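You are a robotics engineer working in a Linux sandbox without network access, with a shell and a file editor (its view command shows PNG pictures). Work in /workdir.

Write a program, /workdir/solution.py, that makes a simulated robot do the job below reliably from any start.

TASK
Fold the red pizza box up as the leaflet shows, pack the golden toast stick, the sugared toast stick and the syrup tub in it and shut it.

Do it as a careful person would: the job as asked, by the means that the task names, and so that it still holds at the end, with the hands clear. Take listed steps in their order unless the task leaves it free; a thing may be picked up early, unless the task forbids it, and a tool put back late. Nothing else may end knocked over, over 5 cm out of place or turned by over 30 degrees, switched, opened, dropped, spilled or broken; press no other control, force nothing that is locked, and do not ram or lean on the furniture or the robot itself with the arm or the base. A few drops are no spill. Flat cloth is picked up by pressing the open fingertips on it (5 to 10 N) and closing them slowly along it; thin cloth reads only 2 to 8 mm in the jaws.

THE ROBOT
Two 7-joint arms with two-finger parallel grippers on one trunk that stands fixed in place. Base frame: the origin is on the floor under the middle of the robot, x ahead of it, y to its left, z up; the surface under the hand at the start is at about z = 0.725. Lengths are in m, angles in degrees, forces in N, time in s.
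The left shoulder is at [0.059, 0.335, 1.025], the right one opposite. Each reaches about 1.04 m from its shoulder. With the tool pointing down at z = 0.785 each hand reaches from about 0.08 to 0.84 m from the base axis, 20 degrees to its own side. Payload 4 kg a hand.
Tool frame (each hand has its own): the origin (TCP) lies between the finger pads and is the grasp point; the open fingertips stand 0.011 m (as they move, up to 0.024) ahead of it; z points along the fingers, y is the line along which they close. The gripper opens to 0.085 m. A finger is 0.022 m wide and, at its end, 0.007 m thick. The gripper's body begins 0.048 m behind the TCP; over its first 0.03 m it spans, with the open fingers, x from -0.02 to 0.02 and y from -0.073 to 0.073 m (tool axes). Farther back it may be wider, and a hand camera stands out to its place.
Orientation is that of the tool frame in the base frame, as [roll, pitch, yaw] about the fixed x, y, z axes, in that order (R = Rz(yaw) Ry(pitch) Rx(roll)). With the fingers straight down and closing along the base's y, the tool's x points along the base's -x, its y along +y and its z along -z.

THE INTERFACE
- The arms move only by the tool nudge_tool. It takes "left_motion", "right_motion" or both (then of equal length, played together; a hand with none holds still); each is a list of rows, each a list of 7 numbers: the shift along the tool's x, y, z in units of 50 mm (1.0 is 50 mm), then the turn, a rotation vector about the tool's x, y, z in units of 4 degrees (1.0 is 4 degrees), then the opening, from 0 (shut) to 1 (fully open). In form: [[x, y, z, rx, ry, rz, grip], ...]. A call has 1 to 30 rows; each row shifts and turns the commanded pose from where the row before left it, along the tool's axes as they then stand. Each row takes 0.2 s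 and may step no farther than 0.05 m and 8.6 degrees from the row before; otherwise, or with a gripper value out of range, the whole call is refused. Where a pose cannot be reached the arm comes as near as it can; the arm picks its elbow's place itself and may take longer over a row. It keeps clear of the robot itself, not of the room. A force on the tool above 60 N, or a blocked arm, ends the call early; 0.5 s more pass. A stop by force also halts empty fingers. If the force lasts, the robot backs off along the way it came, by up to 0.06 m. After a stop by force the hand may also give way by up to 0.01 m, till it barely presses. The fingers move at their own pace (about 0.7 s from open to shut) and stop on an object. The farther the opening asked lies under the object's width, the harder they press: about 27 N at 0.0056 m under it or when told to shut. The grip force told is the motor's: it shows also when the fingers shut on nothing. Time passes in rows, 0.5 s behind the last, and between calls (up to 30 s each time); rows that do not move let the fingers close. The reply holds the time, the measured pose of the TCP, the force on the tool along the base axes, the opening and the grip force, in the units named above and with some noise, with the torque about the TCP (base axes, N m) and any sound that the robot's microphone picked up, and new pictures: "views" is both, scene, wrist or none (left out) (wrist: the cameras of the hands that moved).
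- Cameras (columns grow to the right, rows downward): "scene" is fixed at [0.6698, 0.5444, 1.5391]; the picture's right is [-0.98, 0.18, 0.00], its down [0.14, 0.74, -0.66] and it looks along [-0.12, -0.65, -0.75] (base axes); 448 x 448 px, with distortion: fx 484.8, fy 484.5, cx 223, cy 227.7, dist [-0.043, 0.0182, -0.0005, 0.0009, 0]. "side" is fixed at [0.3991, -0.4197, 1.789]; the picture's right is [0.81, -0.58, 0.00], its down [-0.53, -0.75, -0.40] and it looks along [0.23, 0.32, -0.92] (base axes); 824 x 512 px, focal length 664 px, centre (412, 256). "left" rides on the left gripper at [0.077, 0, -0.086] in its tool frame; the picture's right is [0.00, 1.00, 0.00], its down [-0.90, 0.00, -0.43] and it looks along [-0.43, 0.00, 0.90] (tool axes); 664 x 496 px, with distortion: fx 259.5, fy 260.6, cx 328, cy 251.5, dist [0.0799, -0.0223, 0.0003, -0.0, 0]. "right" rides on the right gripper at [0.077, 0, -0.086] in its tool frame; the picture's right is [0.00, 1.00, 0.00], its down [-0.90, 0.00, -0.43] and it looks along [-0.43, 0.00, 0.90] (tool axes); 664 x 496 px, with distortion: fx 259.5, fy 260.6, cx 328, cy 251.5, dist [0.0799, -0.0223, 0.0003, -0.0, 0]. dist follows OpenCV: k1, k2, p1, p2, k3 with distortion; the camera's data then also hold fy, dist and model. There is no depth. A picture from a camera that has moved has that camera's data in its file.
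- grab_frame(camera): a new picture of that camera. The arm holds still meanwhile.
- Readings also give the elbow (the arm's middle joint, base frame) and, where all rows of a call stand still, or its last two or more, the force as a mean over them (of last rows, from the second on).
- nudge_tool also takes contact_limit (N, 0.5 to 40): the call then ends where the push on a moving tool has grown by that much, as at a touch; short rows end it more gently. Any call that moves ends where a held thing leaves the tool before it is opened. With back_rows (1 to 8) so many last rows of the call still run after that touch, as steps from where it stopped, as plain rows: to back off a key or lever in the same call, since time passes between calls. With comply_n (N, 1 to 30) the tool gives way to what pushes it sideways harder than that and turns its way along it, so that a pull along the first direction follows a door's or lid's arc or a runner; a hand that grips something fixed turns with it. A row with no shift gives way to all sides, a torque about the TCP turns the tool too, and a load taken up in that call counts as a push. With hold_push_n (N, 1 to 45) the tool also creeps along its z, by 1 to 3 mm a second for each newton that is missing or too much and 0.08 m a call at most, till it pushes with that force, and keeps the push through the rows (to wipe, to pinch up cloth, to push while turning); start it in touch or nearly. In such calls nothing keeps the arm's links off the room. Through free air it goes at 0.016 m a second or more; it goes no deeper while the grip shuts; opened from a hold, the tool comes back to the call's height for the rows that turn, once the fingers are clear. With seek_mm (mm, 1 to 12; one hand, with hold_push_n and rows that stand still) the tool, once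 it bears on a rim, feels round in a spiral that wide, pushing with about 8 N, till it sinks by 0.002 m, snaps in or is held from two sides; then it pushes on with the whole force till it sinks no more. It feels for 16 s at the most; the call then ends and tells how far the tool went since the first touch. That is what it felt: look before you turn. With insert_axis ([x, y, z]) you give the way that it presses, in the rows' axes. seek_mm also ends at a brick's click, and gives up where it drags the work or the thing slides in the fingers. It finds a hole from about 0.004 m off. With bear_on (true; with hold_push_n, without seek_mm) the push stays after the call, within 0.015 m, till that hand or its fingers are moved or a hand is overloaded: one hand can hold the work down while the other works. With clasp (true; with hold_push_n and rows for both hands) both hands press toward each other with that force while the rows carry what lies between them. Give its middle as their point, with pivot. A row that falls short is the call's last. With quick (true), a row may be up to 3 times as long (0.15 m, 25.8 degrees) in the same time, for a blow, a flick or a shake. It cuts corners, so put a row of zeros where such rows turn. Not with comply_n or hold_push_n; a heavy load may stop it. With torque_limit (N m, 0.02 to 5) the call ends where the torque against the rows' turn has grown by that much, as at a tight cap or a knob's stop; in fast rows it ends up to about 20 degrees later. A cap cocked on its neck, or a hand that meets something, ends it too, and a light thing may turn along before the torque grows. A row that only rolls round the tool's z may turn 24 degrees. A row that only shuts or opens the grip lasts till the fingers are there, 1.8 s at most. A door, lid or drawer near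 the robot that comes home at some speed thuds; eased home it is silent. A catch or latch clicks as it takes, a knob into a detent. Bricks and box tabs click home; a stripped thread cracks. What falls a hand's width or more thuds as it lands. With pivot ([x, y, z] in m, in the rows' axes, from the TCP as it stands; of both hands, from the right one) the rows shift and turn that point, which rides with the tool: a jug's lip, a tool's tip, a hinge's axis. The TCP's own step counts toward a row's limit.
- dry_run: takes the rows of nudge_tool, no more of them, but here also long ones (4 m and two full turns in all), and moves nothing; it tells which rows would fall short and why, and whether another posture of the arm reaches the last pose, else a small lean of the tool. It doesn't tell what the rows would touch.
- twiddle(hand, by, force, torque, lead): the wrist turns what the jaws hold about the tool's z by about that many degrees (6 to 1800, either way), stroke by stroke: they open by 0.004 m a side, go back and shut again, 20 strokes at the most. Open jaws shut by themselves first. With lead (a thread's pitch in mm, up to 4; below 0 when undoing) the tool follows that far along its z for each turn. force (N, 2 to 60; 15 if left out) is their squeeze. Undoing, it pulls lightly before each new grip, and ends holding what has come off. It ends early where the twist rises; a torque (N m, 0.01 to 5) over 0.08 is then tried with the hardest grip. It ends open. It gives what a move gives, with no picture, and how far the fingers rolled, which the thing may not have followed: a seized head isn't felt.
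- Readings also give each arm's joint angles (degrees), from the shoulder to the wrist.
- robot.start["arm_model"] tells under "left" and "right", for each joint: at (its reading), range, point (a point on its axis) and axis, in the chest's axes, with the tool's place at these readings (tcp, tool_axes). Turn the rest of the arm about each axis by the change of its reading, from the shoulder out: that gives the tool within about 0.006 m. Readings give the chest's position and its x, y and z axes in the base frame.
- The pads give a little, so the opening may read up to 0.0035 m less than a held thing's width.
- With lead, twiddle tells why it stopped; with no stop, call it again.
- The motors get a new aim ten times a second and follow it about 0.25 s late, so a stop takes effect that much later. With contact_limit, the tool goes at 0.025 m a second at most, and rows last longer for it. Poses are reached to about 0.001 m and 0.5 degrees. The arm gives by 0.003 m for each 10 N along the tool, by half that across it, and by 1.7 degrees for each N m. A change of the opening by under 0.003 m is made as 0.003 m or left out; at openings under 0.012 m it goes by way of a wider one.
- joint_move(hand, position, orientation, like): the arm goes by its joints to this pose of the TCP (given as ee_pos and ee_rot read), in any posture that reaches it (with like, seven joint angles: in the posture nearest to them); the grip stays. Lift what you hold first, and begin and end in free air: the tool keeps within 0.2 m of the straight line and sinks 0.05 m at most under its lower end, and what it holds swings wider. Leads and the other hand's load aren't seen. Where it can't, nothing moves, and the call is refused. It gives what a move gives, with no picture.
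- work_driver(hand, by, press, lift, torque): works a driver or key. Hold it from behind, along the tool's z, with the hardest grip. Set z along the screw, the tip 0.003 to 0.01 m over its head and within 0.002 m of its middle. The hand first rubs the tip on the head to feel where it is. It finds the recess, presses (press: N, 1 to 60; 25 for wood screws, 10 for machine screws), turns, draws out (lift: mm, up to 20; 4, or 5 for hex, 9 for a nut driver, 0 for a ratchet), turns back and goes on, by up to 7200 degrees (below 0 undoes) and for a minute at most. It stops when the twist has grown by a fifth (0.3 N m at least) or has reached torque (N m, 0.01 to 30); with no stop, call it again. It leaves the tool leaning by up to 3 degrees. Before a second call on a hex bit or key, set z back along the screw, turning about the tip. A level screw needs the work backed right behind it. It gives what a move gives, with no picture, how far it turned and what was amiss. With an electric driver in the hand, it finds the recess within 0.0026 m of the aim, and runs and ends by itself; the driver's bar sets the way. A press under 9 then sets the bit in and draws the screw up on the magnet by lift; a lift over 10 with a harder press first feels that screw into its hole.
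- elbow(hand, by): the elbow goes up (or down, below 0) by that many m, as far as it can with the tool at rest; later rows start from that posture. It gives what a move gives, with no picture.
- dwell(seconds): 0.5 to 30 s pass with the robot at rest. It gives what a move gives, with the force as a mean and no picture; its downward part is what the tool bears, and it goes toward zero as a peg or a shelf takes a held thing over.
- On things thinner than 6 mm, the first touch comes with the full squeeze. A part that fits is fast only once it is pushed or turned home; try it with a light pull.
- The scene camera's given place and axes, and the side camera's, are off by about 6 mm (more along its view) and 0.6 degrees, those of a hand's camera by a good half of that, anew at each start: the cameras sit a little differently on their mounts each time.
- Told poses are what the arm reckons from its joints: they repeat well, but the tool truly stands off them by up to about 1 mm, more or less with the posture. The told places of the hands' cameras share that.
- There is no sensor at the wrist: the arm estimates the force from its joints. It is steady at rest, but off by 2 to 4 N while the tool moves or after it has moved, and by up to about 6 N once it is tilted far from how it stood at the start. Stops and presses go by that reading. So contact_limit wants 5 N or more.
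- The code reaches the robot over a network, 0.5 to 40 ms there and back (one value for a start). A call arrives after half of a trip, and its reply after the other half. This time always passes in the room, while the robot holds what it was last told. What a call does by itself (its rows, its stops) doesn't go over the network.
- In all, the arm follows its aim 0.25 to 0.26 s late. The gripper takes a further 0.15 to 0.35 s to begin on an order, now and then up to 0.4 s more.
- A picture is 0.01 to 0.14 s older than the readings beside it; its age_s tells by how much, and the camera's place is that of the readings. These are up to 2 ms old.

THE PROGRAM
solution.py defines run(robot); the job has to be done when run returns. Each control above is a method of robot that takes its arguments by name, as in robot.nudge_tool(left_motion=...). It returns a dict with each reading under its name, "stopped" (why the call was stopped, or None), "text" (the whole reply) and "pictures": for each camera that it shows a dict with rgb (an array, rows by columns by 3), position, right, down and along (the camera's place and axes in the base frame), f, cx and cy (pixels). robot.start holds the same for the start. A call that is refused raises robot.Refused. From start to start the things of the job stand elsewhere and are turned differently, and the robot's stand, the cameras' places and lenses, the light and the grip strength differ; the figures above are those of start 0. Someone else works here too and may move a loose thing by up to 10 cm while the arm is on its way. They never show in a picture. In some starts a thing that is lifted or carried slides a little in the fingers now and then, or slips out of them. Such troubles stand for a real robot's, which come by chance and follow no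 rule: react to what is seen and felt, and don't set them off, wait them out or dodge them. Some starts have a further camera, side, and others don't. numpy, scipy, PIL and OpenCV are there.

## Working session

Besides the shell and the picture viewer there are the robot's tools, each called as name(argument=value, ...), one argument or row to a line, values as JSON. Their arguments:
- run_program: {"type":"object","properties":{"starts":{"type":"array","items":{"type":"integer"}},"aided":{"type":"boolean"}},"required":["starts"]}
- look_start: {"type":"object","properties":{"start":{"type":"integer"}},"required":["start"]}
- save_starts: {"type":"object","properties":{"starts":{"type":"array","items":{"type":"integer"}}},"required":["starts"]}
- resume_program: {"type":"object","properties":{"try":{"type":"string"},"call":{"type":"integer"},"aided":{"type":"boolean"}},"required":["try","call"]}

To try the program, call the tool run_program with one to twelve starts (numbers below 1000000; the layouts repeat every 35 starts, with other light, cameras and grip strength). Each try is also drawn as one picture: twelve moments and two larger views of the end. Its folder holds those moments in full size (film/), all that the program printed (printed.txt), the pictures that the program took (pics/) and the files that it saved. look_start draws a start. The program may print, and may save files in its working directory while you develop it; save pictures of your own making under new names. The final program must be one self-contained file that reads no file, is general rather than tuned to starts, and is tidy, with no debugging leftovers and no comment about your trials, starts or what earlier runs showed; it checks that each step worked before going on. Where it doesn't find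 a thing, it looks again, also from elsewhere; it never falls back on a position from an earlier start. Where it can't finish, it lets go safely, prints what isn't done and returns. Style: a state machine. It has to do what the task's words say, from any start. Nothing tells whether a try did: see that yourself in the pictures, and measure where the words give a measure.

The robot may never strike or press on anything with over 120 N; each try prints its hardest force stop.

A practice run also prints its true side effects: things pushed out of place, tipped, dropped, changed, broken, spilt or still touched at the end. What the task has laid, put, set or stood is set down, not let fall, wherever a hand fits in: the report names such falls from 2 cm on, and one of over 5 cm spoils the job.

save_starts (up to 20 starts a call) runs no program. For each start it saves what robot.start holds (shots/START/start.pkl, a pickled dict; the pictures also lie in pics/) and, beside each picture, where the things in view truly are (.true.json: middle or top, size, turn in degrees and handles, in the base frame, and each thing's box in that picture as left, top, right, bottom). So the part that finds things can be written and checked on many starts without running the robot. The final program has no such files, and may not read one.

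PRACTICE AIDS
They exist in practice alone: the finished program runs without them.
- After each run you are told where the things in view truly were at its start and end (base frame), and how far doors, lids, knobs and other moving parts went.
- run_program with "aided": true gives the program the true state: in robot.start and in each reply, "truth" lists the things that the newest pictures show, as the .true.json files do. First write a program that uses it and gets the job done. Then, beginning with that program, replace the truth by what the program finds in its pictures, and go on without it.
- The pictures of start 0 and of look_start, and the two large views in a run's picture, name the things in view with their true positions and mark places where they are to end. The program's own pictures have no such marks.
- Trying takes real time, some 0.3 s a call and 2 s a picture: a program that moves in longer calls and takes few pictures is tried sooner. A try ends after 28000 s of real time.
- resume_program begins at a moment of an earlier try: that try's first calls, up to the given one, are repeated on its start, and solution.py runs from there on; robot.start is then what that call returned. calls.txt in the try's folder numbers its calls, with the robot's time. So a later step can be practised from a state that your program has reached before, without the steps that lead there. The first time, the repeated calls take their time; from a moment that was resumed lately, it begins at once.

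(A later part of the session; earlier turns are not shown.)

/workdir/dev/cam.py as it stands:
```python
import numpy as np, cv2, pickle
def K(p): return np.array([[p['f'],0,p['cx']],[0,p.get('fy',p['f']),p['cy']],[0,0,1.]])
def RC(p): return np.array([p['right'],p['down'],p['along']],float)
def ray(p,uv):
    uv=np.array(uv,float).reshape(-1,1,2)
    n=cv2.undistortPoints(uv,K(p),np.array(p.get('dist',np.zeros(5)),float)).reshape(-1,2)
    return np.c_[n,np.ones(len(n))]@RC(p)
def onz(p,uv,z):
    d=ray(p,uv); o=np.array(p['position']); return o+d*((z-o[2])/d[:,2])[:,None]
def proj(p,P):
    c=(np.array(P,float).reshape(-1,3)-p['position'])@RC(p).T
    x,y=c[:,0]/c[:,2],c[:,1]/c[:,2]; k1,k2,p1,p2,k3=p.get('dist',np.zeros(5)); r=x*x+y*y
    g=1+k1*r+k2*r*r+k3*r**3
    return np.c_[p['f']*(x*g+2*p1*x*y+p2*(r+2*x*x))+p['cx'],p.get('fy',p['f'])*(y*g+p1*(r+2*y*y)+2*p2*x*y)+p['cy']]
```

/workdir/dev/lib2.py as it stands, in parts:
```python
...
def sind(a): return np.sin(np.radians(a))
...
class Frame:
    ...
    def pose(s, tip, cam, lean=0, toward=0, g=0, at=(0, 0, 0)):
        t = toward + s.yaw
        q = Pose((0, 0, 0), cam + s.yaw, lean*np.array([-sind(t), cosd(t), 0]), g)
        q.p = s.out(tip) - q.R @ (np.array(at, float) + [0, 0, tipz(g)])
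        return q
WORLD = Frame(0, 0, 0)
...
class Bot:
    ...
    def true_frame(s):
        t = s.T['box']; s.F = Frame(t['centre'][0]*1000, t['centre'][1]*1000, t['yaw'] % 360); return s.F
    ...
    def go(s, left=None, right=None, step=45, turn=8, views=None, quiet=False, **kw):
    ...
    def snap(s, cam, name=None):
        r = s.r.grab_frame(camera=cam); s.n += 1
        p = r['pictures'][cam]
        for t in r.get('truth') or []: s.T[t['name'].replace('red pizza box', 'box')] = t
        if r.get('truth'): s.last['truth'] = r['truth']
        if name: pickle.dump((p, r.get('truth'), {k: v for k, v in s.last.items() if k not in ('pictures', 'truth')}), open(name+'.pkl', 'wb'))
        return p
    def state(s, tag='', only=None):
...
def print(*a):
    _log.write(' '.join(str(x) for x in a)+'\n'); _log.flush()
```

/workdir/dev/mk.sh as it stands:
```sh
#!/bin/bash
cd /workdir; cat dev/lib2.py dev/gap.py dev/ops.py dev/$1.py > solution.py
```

View /workdir/runs/039_start26/film.png

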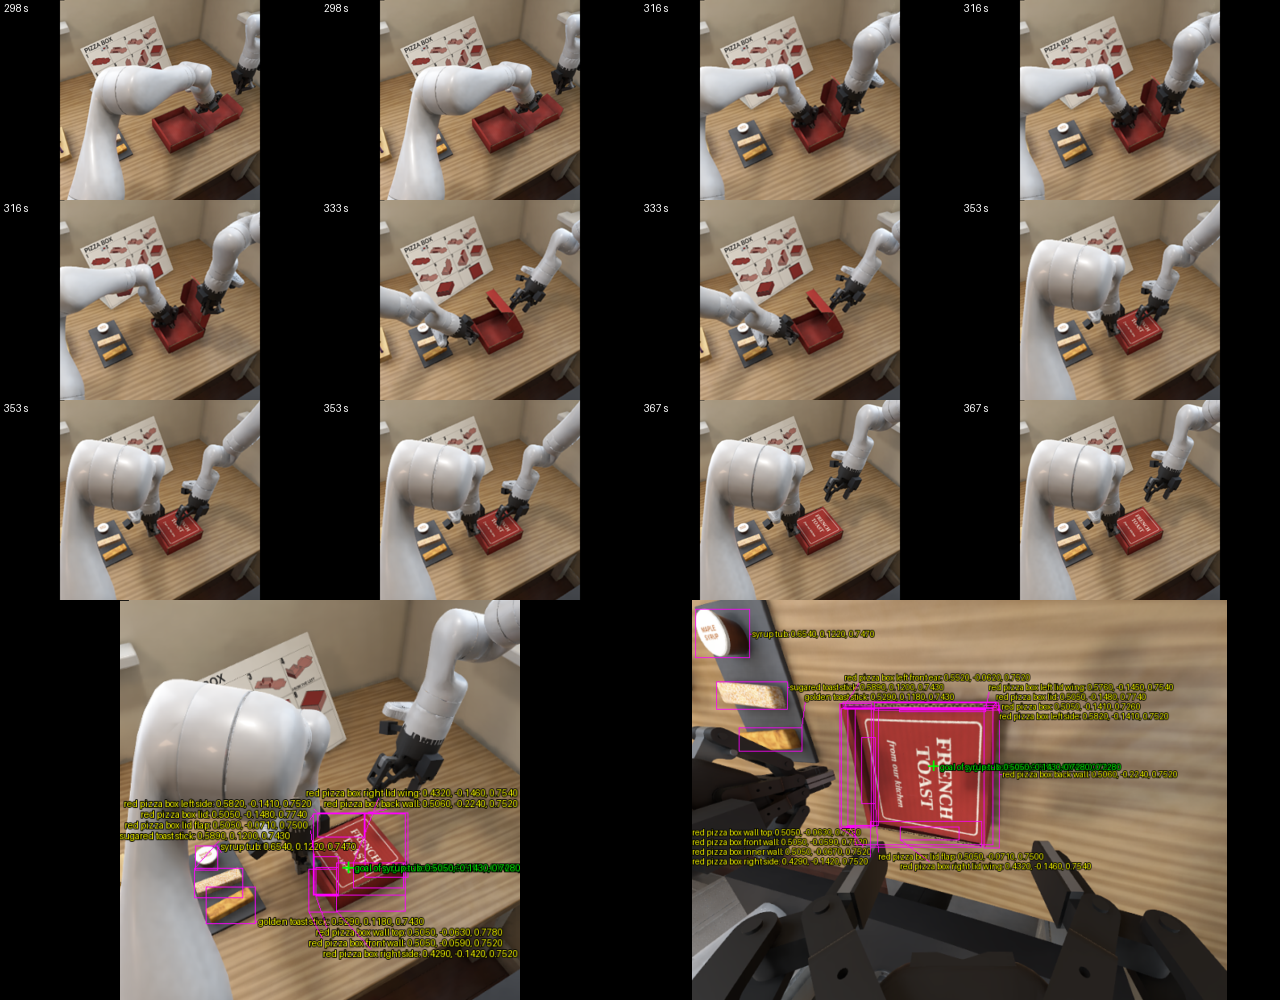

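```bash
cd /workdir; nproc; free -g | head -2; cat dev/topdown.py; python - <<'E'
import json,glob,pickle
for s in range(35):
    T={}
    for f in glob.glob(f'shots/{s}/pics/*.true.json'):
        d=json.load(open(f)); d=d if isinstance(d,list) else d.get('things',d)
        for t in d: T[t['name']]=t
    st=pickle.load(open(f'shots/{s}/start.pkl','rb'))
    g=lambda n:(T[n].get('centre') or T[n].get('top'),T[n].get('yaw')) if n in T else None
    print(s,g('red pizza box'),g('golden toast stick'),g('sugared toast stick'),g('syrup tub'),g('straw holder'),'side' in st['pictures'])
E
```

```text
2
               total        used        free      shared  buff/cache   available
Mem:               3           0           3           0           0           3
import sys; sys.path.insert(0,'/workdir/dev')
from cam import *
import json,glob
ims=[]
S=200
for s in range(35):
    d=pickle.load(open(f'shots/{s}/start.pkl','rb'))
    x,y=np.meshgrid(np.arange(1.15,0.1,-1/S),np.arange(0.45,-0.9,-1/S),indexing='ij')
    P=np.dstack([x,y,0*x+0.725]); out=np.zeros(x.shape+(3,),np.uint8)
    for c in ('right','scene','side'):
        p=d['pictures'][c]; uv=proj(p,P).reshape(*x.shape,2).astype(np.float32)
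        cc=(P-p['position'])@RC(p).T
        ok=(uv[...,0]>0)&(uv[...,1]>0)&(uv[...,0]<p['rgb'].shape[1]-1)&(uv[...,1]<p['rgb'].shape[0]-1)&(cc[...,2]>0)&(np.hypot(cc[...,0],cc[...,1])<1.6*cc[...,2])
        im=cv2.remap(p['rgb'][:,:,::-1].copy(),uv[...,0],uv[...,1],cv2.INTER_LINEAR)
        hsv=cv2.cvtColor(im,cv2.COLOR_BGR2HSV); so=cv2.cvtColor(out,cv2.COLOR_BGR2HSV)
        use=ok&((hsv[...,1]>70)|(so[...,1]<70)|(so[...,2]<50))
        out[use]=im[use]
    for X in (0.3,0.8): cv2.line(out,(0,int((1.15-X)*S)),(400,int((1.15-X)*S)),(255,255,0))
    for Y in (0,-0.6): cv2.line(out,(int((0.45-Y)*S),0),(int((0.45-Y)*S),400),(255,255,0))
    cv2.putText(out,str(s),(3,16),0,0.6,(0,255,0),2); ims.append(out)
    T={}
    for f in glob.glob(f'shots/{s}/pics/*.true.json'):
        for t in json.load(open(f))['things']: T[t['name']]=t
    print(s,T.get('purple straw',{}).get('centre',[0,0])[:2],end='; ')
cv2.imwrite('tmp/a.jpg',np.vstack([np.hstack(ims[i:i+7]) for i in range(0,35,7)]),[1,92])
0 ([0.64, -0.221, 0.726], -154.0) ([0.561, 0.08, 0.743], -30.0) ([0.595, 0.13, 0.743], -39.0) ([0.631, 0.183, 0.747], -34.0) None True
1 ([0.494, -0.013, 0.726], 50.0) ([0.529, 0.235, 0.743], -90.0) ([0.589, 0.231, 0.743], -99.0) ([0.654, 0.227, 0.747], -94.0) None True
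2 ([0.667, -0.121, 0.726], 147.0) ([0.572, 0.108, 0.743], -68.0) ([0.629, 0.127, 0.743], -77.0) ([0.691, 0.147, 0.747], -72.0) ([0.67, 0.3, 0.741], 0.0) True
3 ([0.534, -0.013, 0.726], 68.0) ([0.702, 0.221, 0.743], 107.0) ([0.644, 0.208, 0.743], 98.0) ([0.58, 0.194, 0.747], 103.0) None True
4 ([0.51, -0.131, 0.726], -143.0) ([0.532, 0.176, 0.743], -100.0) ([0.59, 0.162, 0.743], -109.0) ([0.653, 0.147, 0.747], -104.0) ([0.62, 0.3, 0.741], 0.0) True
5 ([0.655, -0.326, 0.726], 81.0) ([0.648, 0.028, 0.743], -83.0) ([0.708, 0.031, 0.743], -92.0) ([0.772, 0.034, 0.747], -87.0) None True
6 ([0.552, -0.169, 0.726], 74.0) ([0.611, 0.033, 0.743], -60.0) ([0.665, 0.06, 0.743], -69.0) ([0.723, 0.089, 0.747], -64.0) None True
7 ([0.57, -0.15, 0.726], 143.0) ([0.547, 0.172, 0.743], -75.0) ([0.606, 0.183, 0.743], -84.0) ([0.67, 0.195, 0.747], -79.0) ([0.72, 0.35, 0.741], 0.0) True
8 ([0.648, -0.164, 0.726], 168.0) ([0.728, 0.124, 0.743], 97.0) ([0.668, 0.121, 0.743], 88.0) ([0.603, 0.117, 0.747], 93.0) ([0.67, 0.25, 0.741], 0.0) True
9 ([0.613, -0.119, 0.726], -157.0) ([0.742, 0.112, 0.743], 75.0) ([0.685, 0.132, 0.743], 66.0) ([0.624, 0.154, 0.747], 71.0) None True
10 ([0.588, -0.243, 0.726], -162.0) ([0.608, 0.126, 0.743], 100.0) ([0.549, 0.119, 0.743], 91.0) ([0.484, 0.112, 0.747], 96.0) None True
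11 ([0.562, -0.142, 0.726], 174.0) ([0.657, 0.131, 0.743], 85.0) ([0.598, 0.14, 0.743], 76.0) ([0.533, 0.15, 0.747], 81.0) ([0.67, 0.35, 0.741], 0.0) True
12 ([0.618, -0.195, 0.726], 155.0) ([0.516, 0.18, 0.743], -118.0) ([0.567, 0.148, 0.743], -127.0) ([0.621, 0.113, 0.747], -122.0) ([0.67, 0.3, 0.741], 0.0) True
13 ([0.665, -0.09, 0.726], 177.0) ([0.561, 0.198, 0.743], -68.0) ([0.618, 0.217, 0.743], -77.0) ([0.68, 0.237, 0.747], -72.0) ([0.72, 0.35, 0.741], 0.0) True
14 ([0.634, -0.205, 0.726], -172.0) ([0.731, 0.132, 0.743], 104.0) ([0.672, 0.121, 0.743], 95.0) ([0.608, 0.11, 0.747], 100.0) ([0.67, 0.25, 0.741], 0.0) True
15 ([0.663, -0.115, 0.726], 159.0) ([0.63, 0.149, 0.743], 111.0) ([0.573, 0.132, 0.743], 102.0) ([0.51, 0.113, 0.747], 107.0) None True
16 ([0.574, -0.139, 0.726], 116.0) ([0.626, 0.146, 0.743], 92.0) ([0.566, 0.148, 0.743], 83.0) ([0.501, 0.15, 0.747], 88.0) ([0.67, 0.3, 0.741], 0.0) True
17 ([0.614, -0.132, 0.726], 98.0) ([0.646, 0.162, 0.743], 145.0) ([0.608, 0.115, 0.743], 136.0) ([0.568, 0.064, 0.747], 141.0) None True
18 ([0.514, -0.193, 0.726], -152.0) ([0.539, 0.106, 0.743], -84.0) ([0.599, 0.108, 0.743], -93.0) ([0.664, 0.111, 0.747], -88.0) None True
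19 ([0.569, -0.145, 0.726], 144.0) ([0.663, 0.168, 0.743], 96.0) ([0.603, 0.166, 0.743], 87.0) ([0.538, 0.163, 0.747], 92.0) ([0.67, 0.3, 0.741], 0.0) True
20 ([0.58, -0.239, 0.726], 128.0) ([0.562, 0.051, 0.743], -97.0) ([0.621, 0.04, 0.743], -106.0) ([0.685, 0.027, 0.747], -101.0) None True
21 ([0.499, -0.097, 0.726], 118.0) ([0.517, 0.152, 0.743], 81.0) ([0.459, 0.165, 0.743], 72.0) ([0.395, 0.179, 0.747], 77.0) None True
22 ([0.661, -0.177, 0.726], 158.0) ([0.487, 0.059, 0.743], 40.0) ([0.451, 0.107, 0.743], 31.0) ([0.413, 0.159, 0.747], 36.0) ([0.67, 0.35, 0.741], 0.0) True
23 ([0.622, -0.107, 0.726], -143.0) ([0.675, 0.185, 0.743], 77.0) ([0.618, 0.202, 0.743], 68.0) ([0.556, 0.22, 0.747], 73.0) None True
24 ([0.56, -0.15, 0.726], 91.0) ([0.433, 0.119, 0.743], -69.0) ([0.491, 0.137, 0.743], -78.0) ([0.553, 0.156, 0.747], -73.0) None True
25 ([0.529, -0.072, 0.726], 75.0) ([0.835, 0.09, 0.743], 86.0) ([0.776, 0.098, 0.743], 77.0) ([0.712, 0.108, 0.747], 82.0) None True
26 ([0.563, -0.149, 0.726], -177.0) ([0.529, 0.118, 0.743], -84.0) ([0.589, 0.12, 0.743], -93.0) ([0.654, 0.122, 0.747], -88.0) ([0.67, 0.3, 0.741], 0.0) True
27 ([0.562, -0.105, 0.726], 77.0) ([0.661, 0.204, 0.743], 109.0) ([0.603, 0.189, 0.743], 100.0) ([0.54, 0.172, 0.747], 105.0) None True
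28 ([0.7, -0.317, 0.726], 175.0) ([0.585, 0.035, 0.743], 1.0) ([0.588, 0.095, 0.743], -8.0) ([0.591, 0.16, 0.747], -3.0) None True
29 ([0.573, -0.261, 0.726], 118.0) ([0.65, 0.071, 0.743], 69.0) ([0.596, 0.095, 0.743], 60.0) ([0.537, 0.122, 0.747], 65.0) ([0.62, 0.25, 0.741], 0.0) True
30 ([0.544, -0.133, 0.726], -145.0) ([0.645, 0.232, 0.743], 141.0) ([0.604, 0.188, 0.743], 132.0) ([0.559, 0.141, 0.747], 137.0) None True
31 ([0.661, -0.166, 0.726], -175.0) ([0.671, 0.149, 0.743], -79.0) ([0.73, 0.157, 0.743], -88.0) ([0.795, 0.165, 0.747], -83.0) ([0.72, 0.3, 0.741], 0.0) True
32 ([0.525, -0.084, 0.726], 66.0) ([0.581, 0.173, 0.743], -94.0) ([0.64, 0.165, 0.743], -103.0) ([0.705, 0.156, 0.747], -98.0) ([0.67, 0.3, 0.741], 0.0) True
33 ([0.561, -0.149, 0.726], 157.0) ([0.592, 0.138, 0.743], 111.0) ([0.535, 0.12, 0.743], 102.0) ([0.473, 0.1, 0.747], 107.0) None True
34 ([0.505, -0.013, 0.726], 99.0) ([0.558, 0.221, 0.743], -68.0) ([0.615, 0.24, 0.743], -77.0) ([0.677, 0.26, 0.747], -72.0) ([0.62, 0.4, 0.741], 0.0) True
```

```bash
cd /workdir; python dev/topdown.py >/dev/null; python -c "
import cv2; im=cv2.imread('tmp/a.jpg'); print(im.shape)"
```

```text
(1050, 1890, 3)
```

View /workdir/tmp/a.jpg

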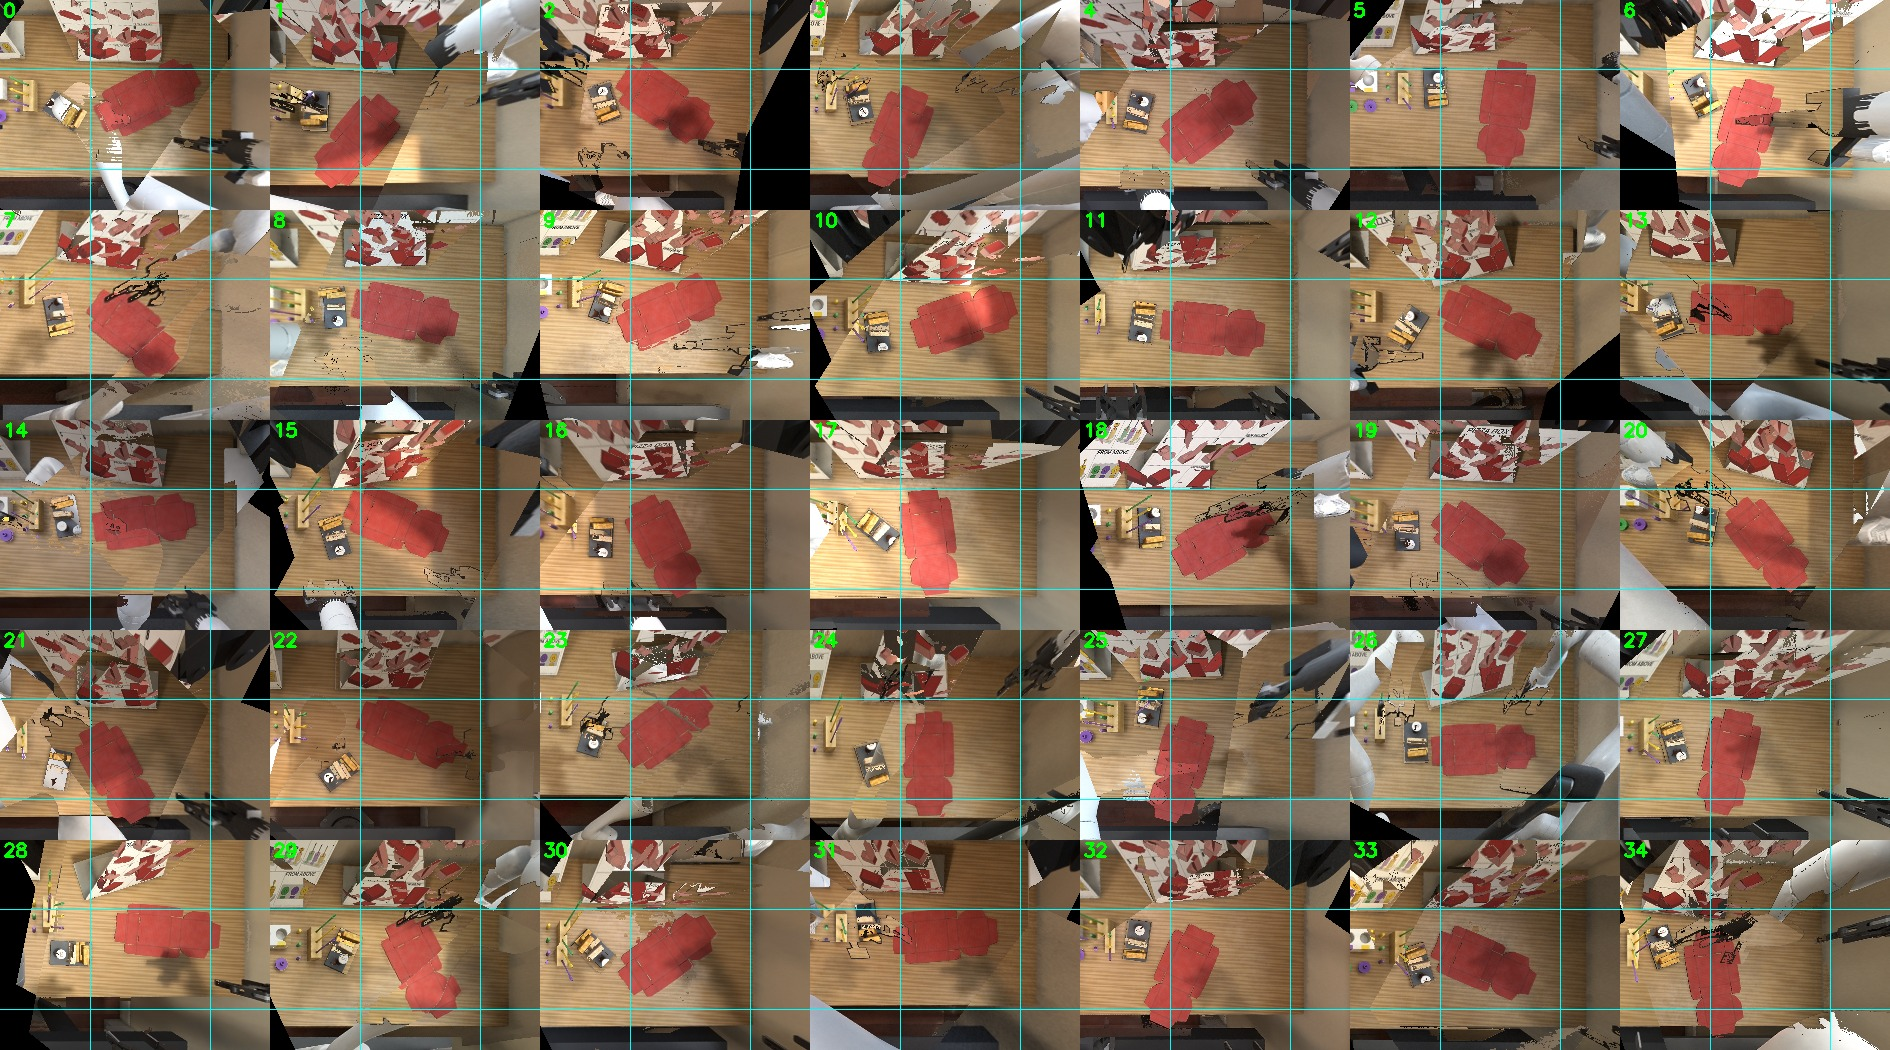

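```bash
cd /workdir; ls runs/029_start26/pics runs/037_start26/pics runs/039_start26/pics | head -60; for r in runs/0[12]*; do echo $r $(ls $r/pics 2>/dev/null | grep -c png); done | tr '\n' ';'
```

```text
runs/029_start26/pics:
000_left.json
000_left.png
000_right.json
000_right.png
000_scene.json
000_scene.png
000_side.json
000_side.png
004_right.json
004_right.png
028_right.json
028_right.png
061_right.json
061_right.png
084_left.json
084_left.png
121_left.json
121_left.png

runs/037_start26/pics:
123_right.json
123_right.png
171_right.json
171_right.png

runs/039_start26/pics:
188_right.json
188_right.png
218_right.json
218_right.png
runs/010_start24 6;runs/011_start24 6;runs/012_start24 6;runs/013_start24 6;runs/014_start24 4;runs/015_start24 4;runs/016_start24 4;runs/017_start26 7;runs/018_start26 1;runs/019_start26 7;runs/020_start26 1;runs/021_start26 1;runs/022_start26 1;runs/023_start26 7;runs/024_start26 3;runs/025_start26 1;runs/026_start26 1;runs/027_start26 2;runs/028_start26 7;runs/029_start26 9;
```

```bash
cd /workdir; python - <<'E'
import cv2,numpy as np
fs=['029_start26/pics/004_right','029_start26/pics/028_right','029_start26/pics/061_right','029_start26/pics/084_left','037_start26/pics/123_right','037_start26/pics/171_right']
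ims=[cv2.imread(f'runs/{f}.png') for f in fs]
cv2.imwrite('tmp/a.jpg',np.vstack([np.hstack(ims[:3]),np.hstack(ims[3:])]),[1,95])
E
cat runs/037_start26/pics/123_right.json
```

```text
{"position": [0.5005, -0.4573, 0.9847], "right": [-1.0, -0.0017, -0.001], "down": [-0.0019, 0.8999, 0.4361], "along": [0.0002, 0.4361, -0.8999], "f": 259.5, "cx": 328.0, "cy": 251.5, "fy": 260.6, "dist": [0.0799, -0.0223, 0.0003, -0.0, 0], "model": "radial", "age_s": 0.087}
```

View /workdir/tmp/a.jpg

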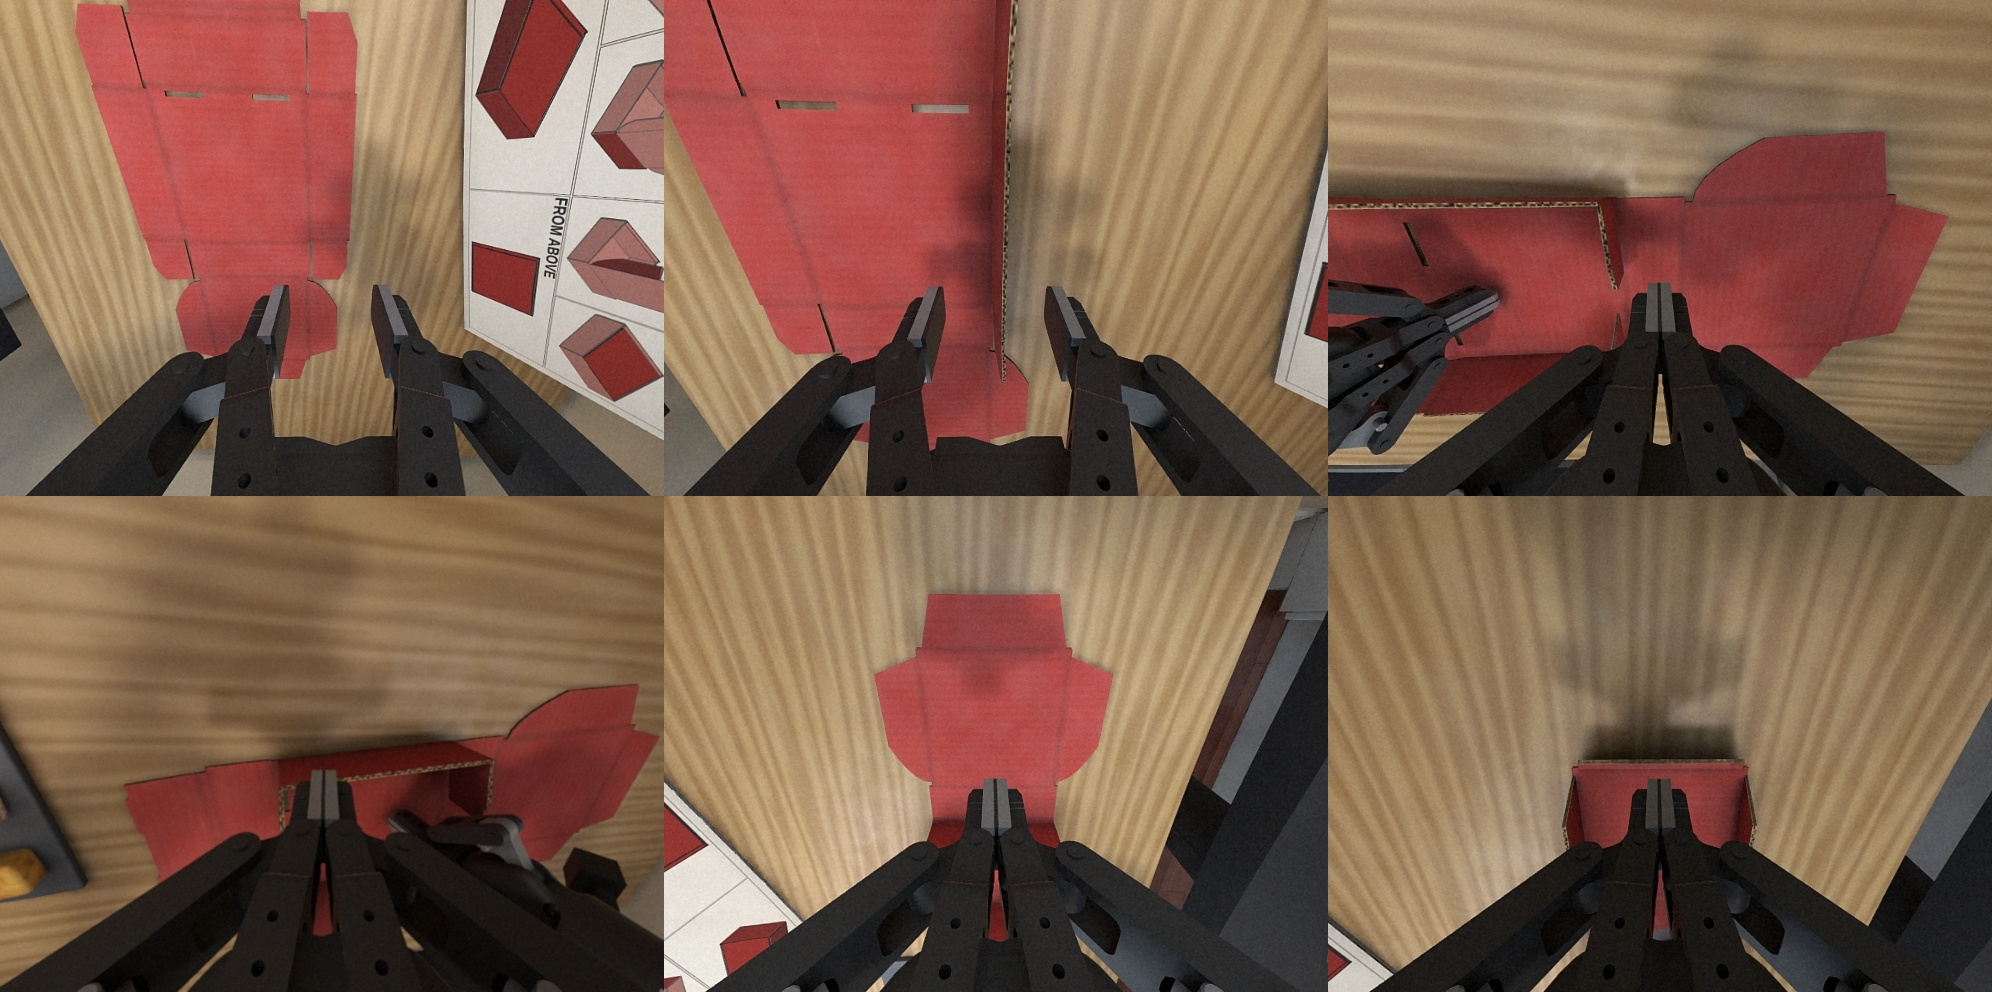

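```bash
cd /workdir; cat > tmp/t.py <<'E'
import sys; sys.path.insert(0,'dev')
from cam import *
import json,glob
ims=[]
for s in range(35):
    d=pickle.load(open(f'shots/{s}/start.pkl','rb')); T={}
    for f in glob.glob(f'shots/{s}/pics/*.true.json'):
        for t in json.load(open(f))['things']: T[t['name']]=t
    c=np.array(T['sugared toast stick']['centre']); p=d['pictures']['left']
    u,v=proj(p,c)[0]
    im=cv2.getRectSubPix(p['rgb'][...,::-1].copy(),(200,160),(float(u),float(v)))
    im=cv2.resize(im,(270,216),interpolation=cv2.INTER_CUBIC); cv2.putText(im,str(s),(3,16),0,0.6,(0,255,0),2); ims.append(im)
    print(s,[np.round(d[h+'_ee_pos'],2).tolist() for h in('left','right')],round(p['f']),p['rgb'].shape[:2],d['pictures']['scene']['rgb'].shape[:2], np.round(d['pictures']['scene']['position'],2))
cv2.imwrite('tmp/a.jpg',np.vstack([np.hstack(ims[i:i+7]) for i in range(0,35,7)]),[1,92])
E
python tmp/t.py
```

```text
0 [[0.49, 0.24, 1.05], [0.51, -0.18, 0.97]] 260 (496, 664) (448, 448) [0.67 0.54 1.54]
1 [[0.48, 0.26, 1.01], [0.46, -0.06, 1.0]] 260 (496, 664) (448, 448) [0.25 0.68 1.4 ]
2 [[0.49, 0.23, 1.02], [0.52, -0.16, 1.02]] 260 (496, 664) (448, 448) [ 0.22 -0.62  1.43]
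3 [[0.49, 0.39, 1.06], [0.54, -0.09, 1.0]] 260 (496, 664) (448, 448) [0.06 1.32 1.87]
4 [[0.49, 0.23, 1.01], [0.52, -0.16, 1.03]] 260 (496, 664) (448, 448) [ 0.43 -0.66  1.57]
5 [[0.47, 0.58, 1.06], [0.6, -0.46, 0.97]] 260 (496, 664) (448, 448) [0.05 0.64 2.01]
6 [[0.53, 0.14, 0.97], [0.49, -0.24, 0.99]] 260 (496, 664) (448, 448) [ 0.04 -0.61  1.32]
7 [[0.49, 0.24, 1.01], [0.43, -0.16, 1.06]] 260 (496, 664) (448, 448) [0.9  0.83 1.63]
8 [[0.52, 0.15, 0.98], [0.49, -0.24, 1.06]] 260 (496, 664) (448, 448) [ 0.48 -0.65  1.57]
9 [[0.42, 0.18, 1.07], [0.54, -0.24, 0.99]] 260 (496, 664) (448, 448) [0.48 0.58 1.38]
10 [[0.45, 0.09, 1.07], [0.49, -0.24, 0.99]] 260 (496, 664) (448, 448) [0.17 0.8  1.61]
11 [[0.52, 0.26, 1.01], [0.5, -0.22, 1.0]] 260 (496, 664) (448, 448) [0.1  0.42 1.38]
12 [[0.48, 0.25, 1.0], [0.44, -0.14, 1.05]] 260 (496, 664) (448, 448) [-0.23  0.41  1.65]
13 [[0.55, 0.34, 1.0], [0.5, -0.21, 0.97]] 260 (496, 664) (448, 448) [0.74 0.6  1.48]
14 [[0.52, 0.17, 0.97], [0.48, -0.25, 0.99]] 260 (496, 664) (448, 448) [0.95 0.18 1.61]
15 [[0.49, 0.23, 1.03], [0.52, -0.17, 1.0]] 260 (496, 664) (448, 448) [0.33 0.59 1.29]
16 [[0.52, 0.17, 0.99], [0.42, -0.18, 1.06]] 260 (496, 664) (448, 448) [ 0.12 -0.67  1.33]
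17 [[0.48, 0.25, 1.04], [0.52, -0.17, 1.04]] 260 (496, 664) (448, 448) [ 0.43 -0.56  1.5 ]
18 [[0.5, 0.21, 1.02], [0.54, -0.32, 0.97]] 260 (496, 664) (448, 448) [0.93 0.52 1.33]
19 [[0.51, 0.19, 1.01], [0.43, -0.17, 1.07]] 260 (496, 664) (448, 448) [ 0.37 -0.66  1.54]
20 [[0.53, 0.1, 1.01], [0.55, -0.3, 0.99]] 260 (496, 664) (448, 448) [0.42 0.53 1.35]
21 [[0.46, 0.29, 1.06], [0.52, -0.16, 1.03]] 260 (496, 664) (448, 448) [0.87 0.4  1.52]
22 [[0.51, 0.18, 0.96], [0.47, -0.27, 1.04]] 260 (496, 664) (448, 448) [0.65 0.59 1.43]
23 [[0.5, 0.33, 0.97], [0.51, -0.19, 0.96]] 260 (496, 664) (448, 448) [1.07 0.78 1.77]
24 [[0.5, 0.22, 1.02], [0.57, -0.27, 0.97]] 260 (496, 664) (448, 448) [0.93 0.45 1.39]
25 [[0.5, 0.21, 1.02], [0.49, -0.23, 0.99]] 260 (496, 664) (448, 448) [0.29 0.71 1.34]
26 [[0.53, 0.26, 0.96], [0.57, -0.25, 0.96]] 260 (496, 664) (448, 448) [0.05 0.18 1.52]
27 [[0.48, 0.25, 1.01], [0.53, -0.12, 0.97]] 260 (496, 664) (448, 448) [0.03 1.26 1.69]
28 [[0.44, 0.13, 1.07], [0.54, -0.32, 0.97]] 260 (496, 664) (448, 448) [-0.22  0.27  1.66]
29 [[0.54, 0.09, 1.02], [0.47, -0.34, 1.06]] 260 (496, 664) (448, 448) [0.99 0.32 1.43]
30 [[0.49, 0.23, 1.05], [0.51, -0.19, 1.01]] 260 (496, 664) (448, 448) [-0.05  0.81  1.56]
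31 [[0.5, 0.21, 0.99], [0.49, -0.23, 1.04]] 260 (496, 664) (448, 448) [1.08 0.39 1.4 ]
32 [[0.53, 0.36, 1.07], [0.44, -0.12, 1.06]] 260 (496, 664) (448, 448) [ 0.35 -0.54  1.61]
33 [[0.48, 0.25, 1.06], [0.51, -0.18, 1.02]] 260 (496, 664) (448, 448) [0.13 1.2  1.72]
34 [[0.5, 0.37, 0.99], [0.53, -0.12, 0.97]] 260 (496, 664) (448, 448) [1.02 0.5  1.4 ]
```

View /workdir/tmp/a.jpg

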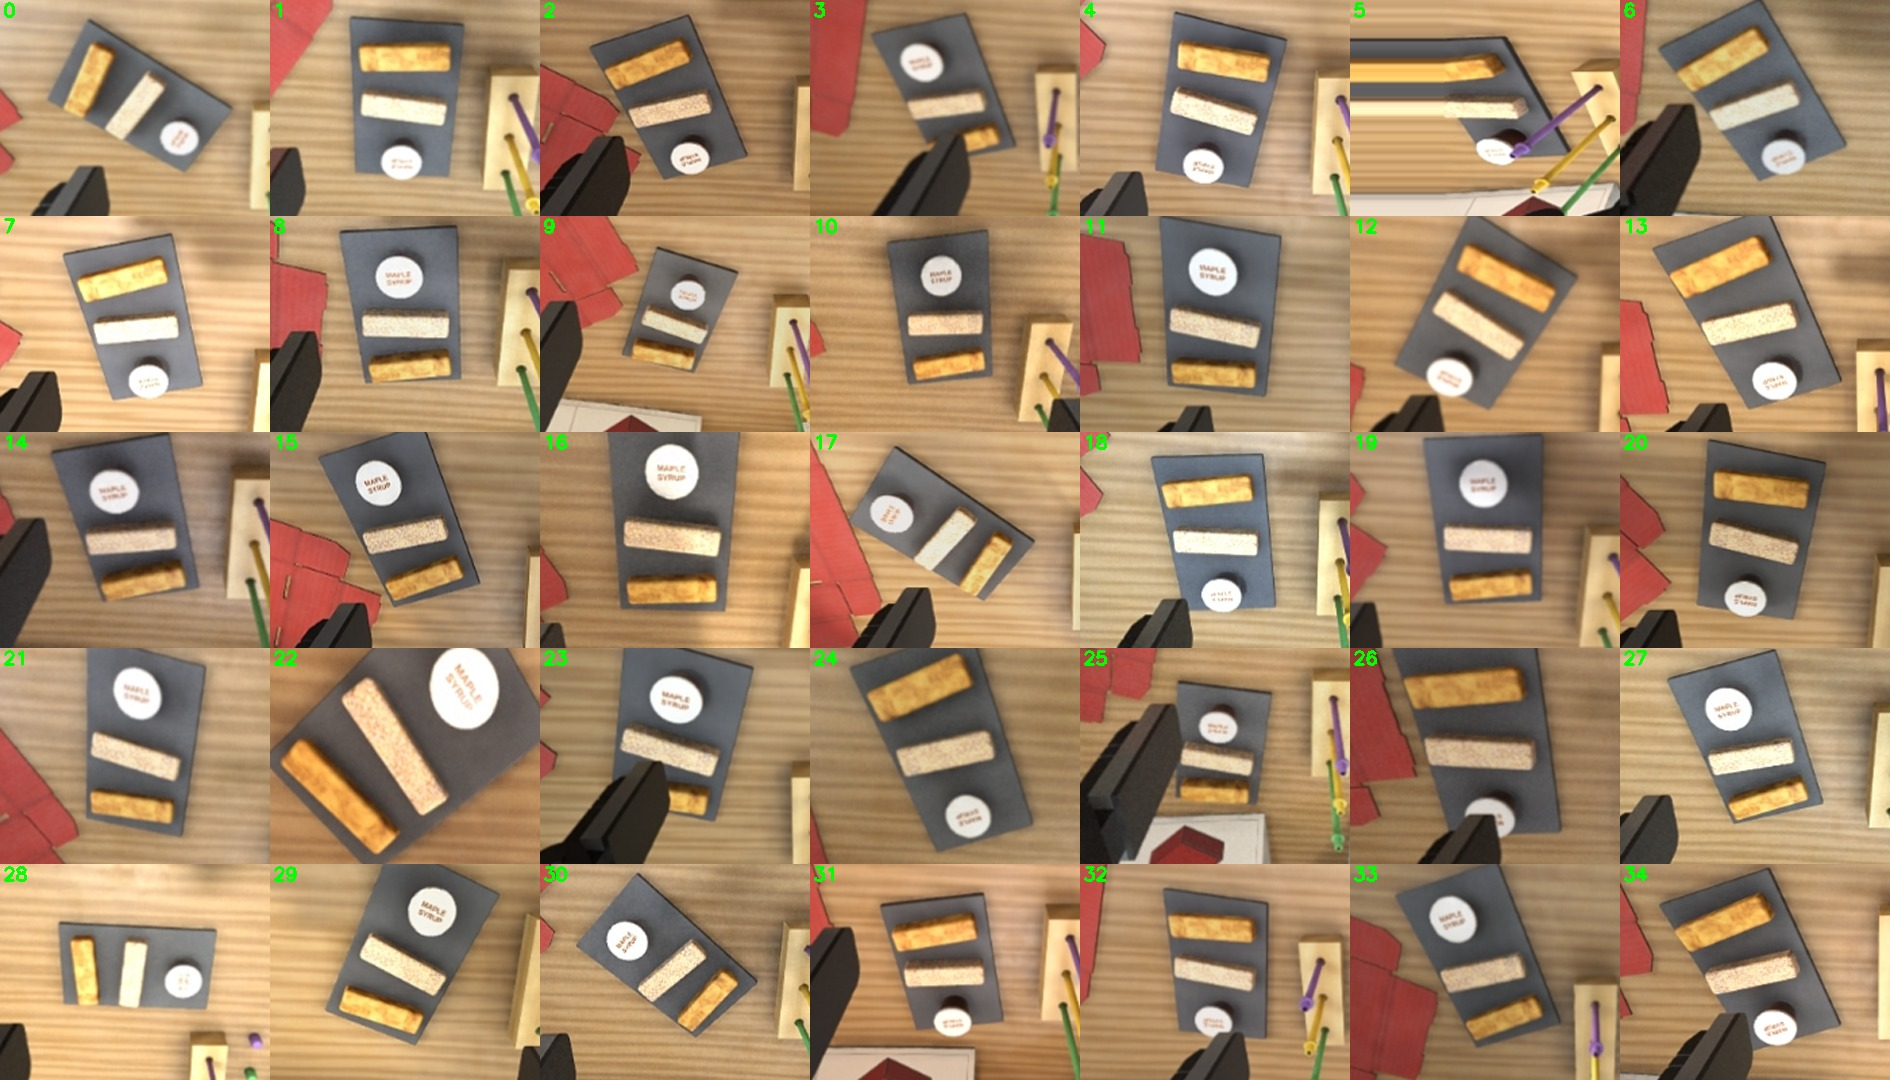

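```bash
cd /workdir; python - <<'E'
import json,glob,collections
S=collections.defaultdict(set)
for s in range(35):
    for f in glob.glob(f'shots/{s}/pics/*.true.json'):
        for t in json.load(open(f))['things']:
            if t['name'] in('golden toast stick','sugared toast stick','syrup tub','red pizza box','red pizza box lid'): S[t['name']].add(str({k:v for k,v in t.items() if k in('size','handles','kind','shape')}))
for k,v in S.items(): print(k,len(v),list(v)[:3])
print([t for t in json.load(open('shots/26/pics/000_left.true.json'))['things'] if 'toast' in t['name'] or 'tub' in t['name']])
E
cat > dev/e12.py <<'E'

def main(robot):
    b = Bot(robot); F = b.true_frame(); b.state()
    b.go(left=[WORLD.pose((560, 120, 150), 270, g=.5)], right=[F.pose((0, 300, 220), 180)], quiet=True); b.snap('left')
    def rep(tag):
        print(tag, 'w', round(b.last['left_gripper_width']*1000, 1), 'f', b.last['left_finger_force'], b.last['left_force'])
    for name, ws in (('golden toast stick', (28, 27, 26, 25)), ('sugared toast stick', (27, 26, 24, 22, 18)), ('syrup tub', (47, 46, 45, 44, 42))):
        t = b.T[name]; G = Frame(t['centre'][0]*1000, t['centre'][1]*1000, t['yaw'])
        cam = 0 if sind(t['yaw']) < 0 else 180
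        o = ws[0] + 14
        P = lambda z, w: G.pose((0, 0, z), cam, g=w/85)
        b.go(left=[P(90, o)]*3); b.snap('left')
        b.go(left=[P(30, o), P(11, o), P(11, o)], step=20)
        for w in ws:
            b.go(left=[P(11, w)]*5, quiet=True); rep(f'{name} {w}')
            b.go(left=[P(20, w)]*3, quiet=True); b.snap('left'); print('   ', b.T[name]['centre']); rep('    up')
            b.go(left=[P(11, w)]*3+[P(11, w+7)]*4, quiet=True)
        b.go(left=[P(11, o)]*2+[P(90, o)], quiet=True)
E
dev/mk.sh e12
```

```text
red pizza box 1 ["{'size': [0.153, 0.163, 0.003]}"]
golden toast stick 1 ["{'size': [0.094, 0.027, 0.02]}"]
sugared toast stick 1 ["{'size': [0.094, 0.027, 0.02]}"]
syrup tub 1 ["{'size': [0.046, 0.046, 0.028]}"]
red pizza box lid 1 ['{}']
[{'name': 'golden toast stick', 'centre': [0.529, 0.118, 0.743], 'size': [0.094, 0.027, 0.02], 'yaw': -84.0, 'tilt': 0, 'foot_top_z': [0.733, 0.753], 'box': [160, 179, 251, 213]}, {'name': 'sugared toast stick', 'centre': [0.589, 0.12, 0.743], 'size': [0.094, 0.027, 0.02], 'yaw': -93.0, 'tilt': 0, 'foot_top_z': [0.733, 0.753], 'box': [175, 229, 258, 257]}, {'name': 'syrup tub', 'centre': [0.654, 0.122, 0.747], 'size': [0.046, 0.046, 0.028], 'yaw': -88.0, 'tilt': 0, 'foot_top_z': [0.733, 0.761], 'box': [205, 272, 244, 308]}]
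```

resume_program(
  try="runs/038_start26",
  call=149,
  aided=true,
)

```text
start 26: the program ran to its end; ended at 406 s after 70 calls; force stops 0; side effects: none; picture: runs/040_start26/film.png
truly, at the start (base frame, m): red pizza box middle [0.563, -0.149, 0.726], turned -177.0 degrees; golden toast stick middle [0.529, 0.118, 0.743], turned -84.0 degrees; red pizza box inside top [0.563, -0.151, 0.728], turned -177.0 degrees; sugared toast stick middle [0.589, 0.12, 0.743], turned -93.0 degrees; syrup tub middle [0.654, 0.122, 0.747], turned -88.0 degrees; purple straw middle [0.62, 0.3, 0.8], turned 0.0 degrees; yellow straw middle [0.67, 0.3, 0.8], turned 0.0 degrees; red pizza box back wall middle [0.567, -0.257, 0.726], turned to -0.0 degrees (shut 90.0, open 0.0); red pizza box left back ear middle [0.669, -0.252, 0.726], turned to 0.0 degrees (shut 90.0, open 0.0); green straw middle [0.72, 0.3, 0.8], turned 0.0 degrees; red pizza box lid middle [0.572, -0.358, 0.726], turned to 0.0 degrees (shut 90.0, open 0.0); red pizza box right back ear middle [0.465, -0.261, 0.726], turned to 0.0 degrees (shut 90.0, open 0.0); purple straw cap middle [0.605, 0.37, 0.735], turned -90.0 degrees; straw holder middle [0.67, 0.3, 0.741], turned 0.0 degrees; red pizza box left lid wing middle [0.664, -0.358, 0.726], turned to 0.0 degrees (shut 90.0, open 0.0); red pizza box left side middle [0.665, -0.145, 0.726], turned to -0.0 degrees (shut 90.0, open 0.0)
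truly, at the end (base frame, m): red pizza box middle [0.505, -0.148, 0.726], turned -180.0 degrees; golden toast stick middle [0.528, 0.118, 0.743], turned -84.0 degrees; red pizza box inside top [0.505, -0.15, 0.728], turned -180.0 degrees; sugared toast stick middle [0.588, 0.119, 0.743], turned -93.0 degrees; syrup tub middle [0.653, 0.122, 0.747], turned -88.0 degrees; serving slate middle [0.594, 0.12, 0.729], turned -88.0 degrees; red pizza box lid flap middle [0.506, -0.407, 0.855], turned to 49.2 degrees (shut 90.0, open 0.0); yellow straw middle [0.67, 0.3, 0.8], turned 0.0 degrees; purple straw middle [0.62, 0.3, 0.8], turned 0.0 degrees; green straw middle [0.72, 0.3, 0.8], turned 0.0 degrees; straw holder middle [0.67, 0.3, 0.741], turned 0.0 degrees; red pizza box lid middle [0.506, -0.338, 0.794], turned to -0.8 degrees (shut 90.0, open 0.0); red pizza box left lid wing middle [0.577, -0.331, 0.812], turned to 93.6 degrees (shut 90.0, open 0.0); red pizza box right lid wing middle [0.433, -0.331, 0.812], turned to 87.5 degrees (shut 90.0, open 0.0); red pizza box wall top middle [0.505, -0.07, 0.778], turned to 90.4 degrees (shut 90.0, open 0.0); red pizza box front wall middle [0.505, -0.067, 0.752], turned to 89.4 degrees (shut 90.0, open 0.0)
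truly, parts that move: red pizza box back wall turns from 90 (shut) to 0 (open) degrees: -0 at the start, -0 to -0 on the way, -0 at the end; red pizza box left back ear turns from 90 (shut) to 0 (open) degrees: 0 at the start, 0 to 85.1 on the way, 85.1 at the end; red pizza box lid turns from 90 (shut) to 0 (open) degrees: 0 at the start, -0.8 to 0 on the way, -0.8 at the end; red pizza box right back ear turns from 90 (shut) to 0 (open) degrees: 0 at the start, 0 to 91.3 on the way, 91.3 at the end; red pizza box left lid wing turns from 90 (shut) to 0 (open) degrees: 0 at the start, 0 to 93.6 on the way, 93.6 at the end; red pizza box left side turns from 90 (shut) to 0 (open) degrees: -0 at the start, -0 to 89.4 on the way, 89.4 at the end; red pizza box wall top turns from 90 (shut) to 0 (open) degrees: 90.4 at the start, 90.4 to 90.4 on the way, 90.4 at the end; red pizza box inner wall turns from 90 (shut) to 0 (open) degrees: 88.8 at the start, 88.8 to 88.8 on the way, 88.8 at the end
```

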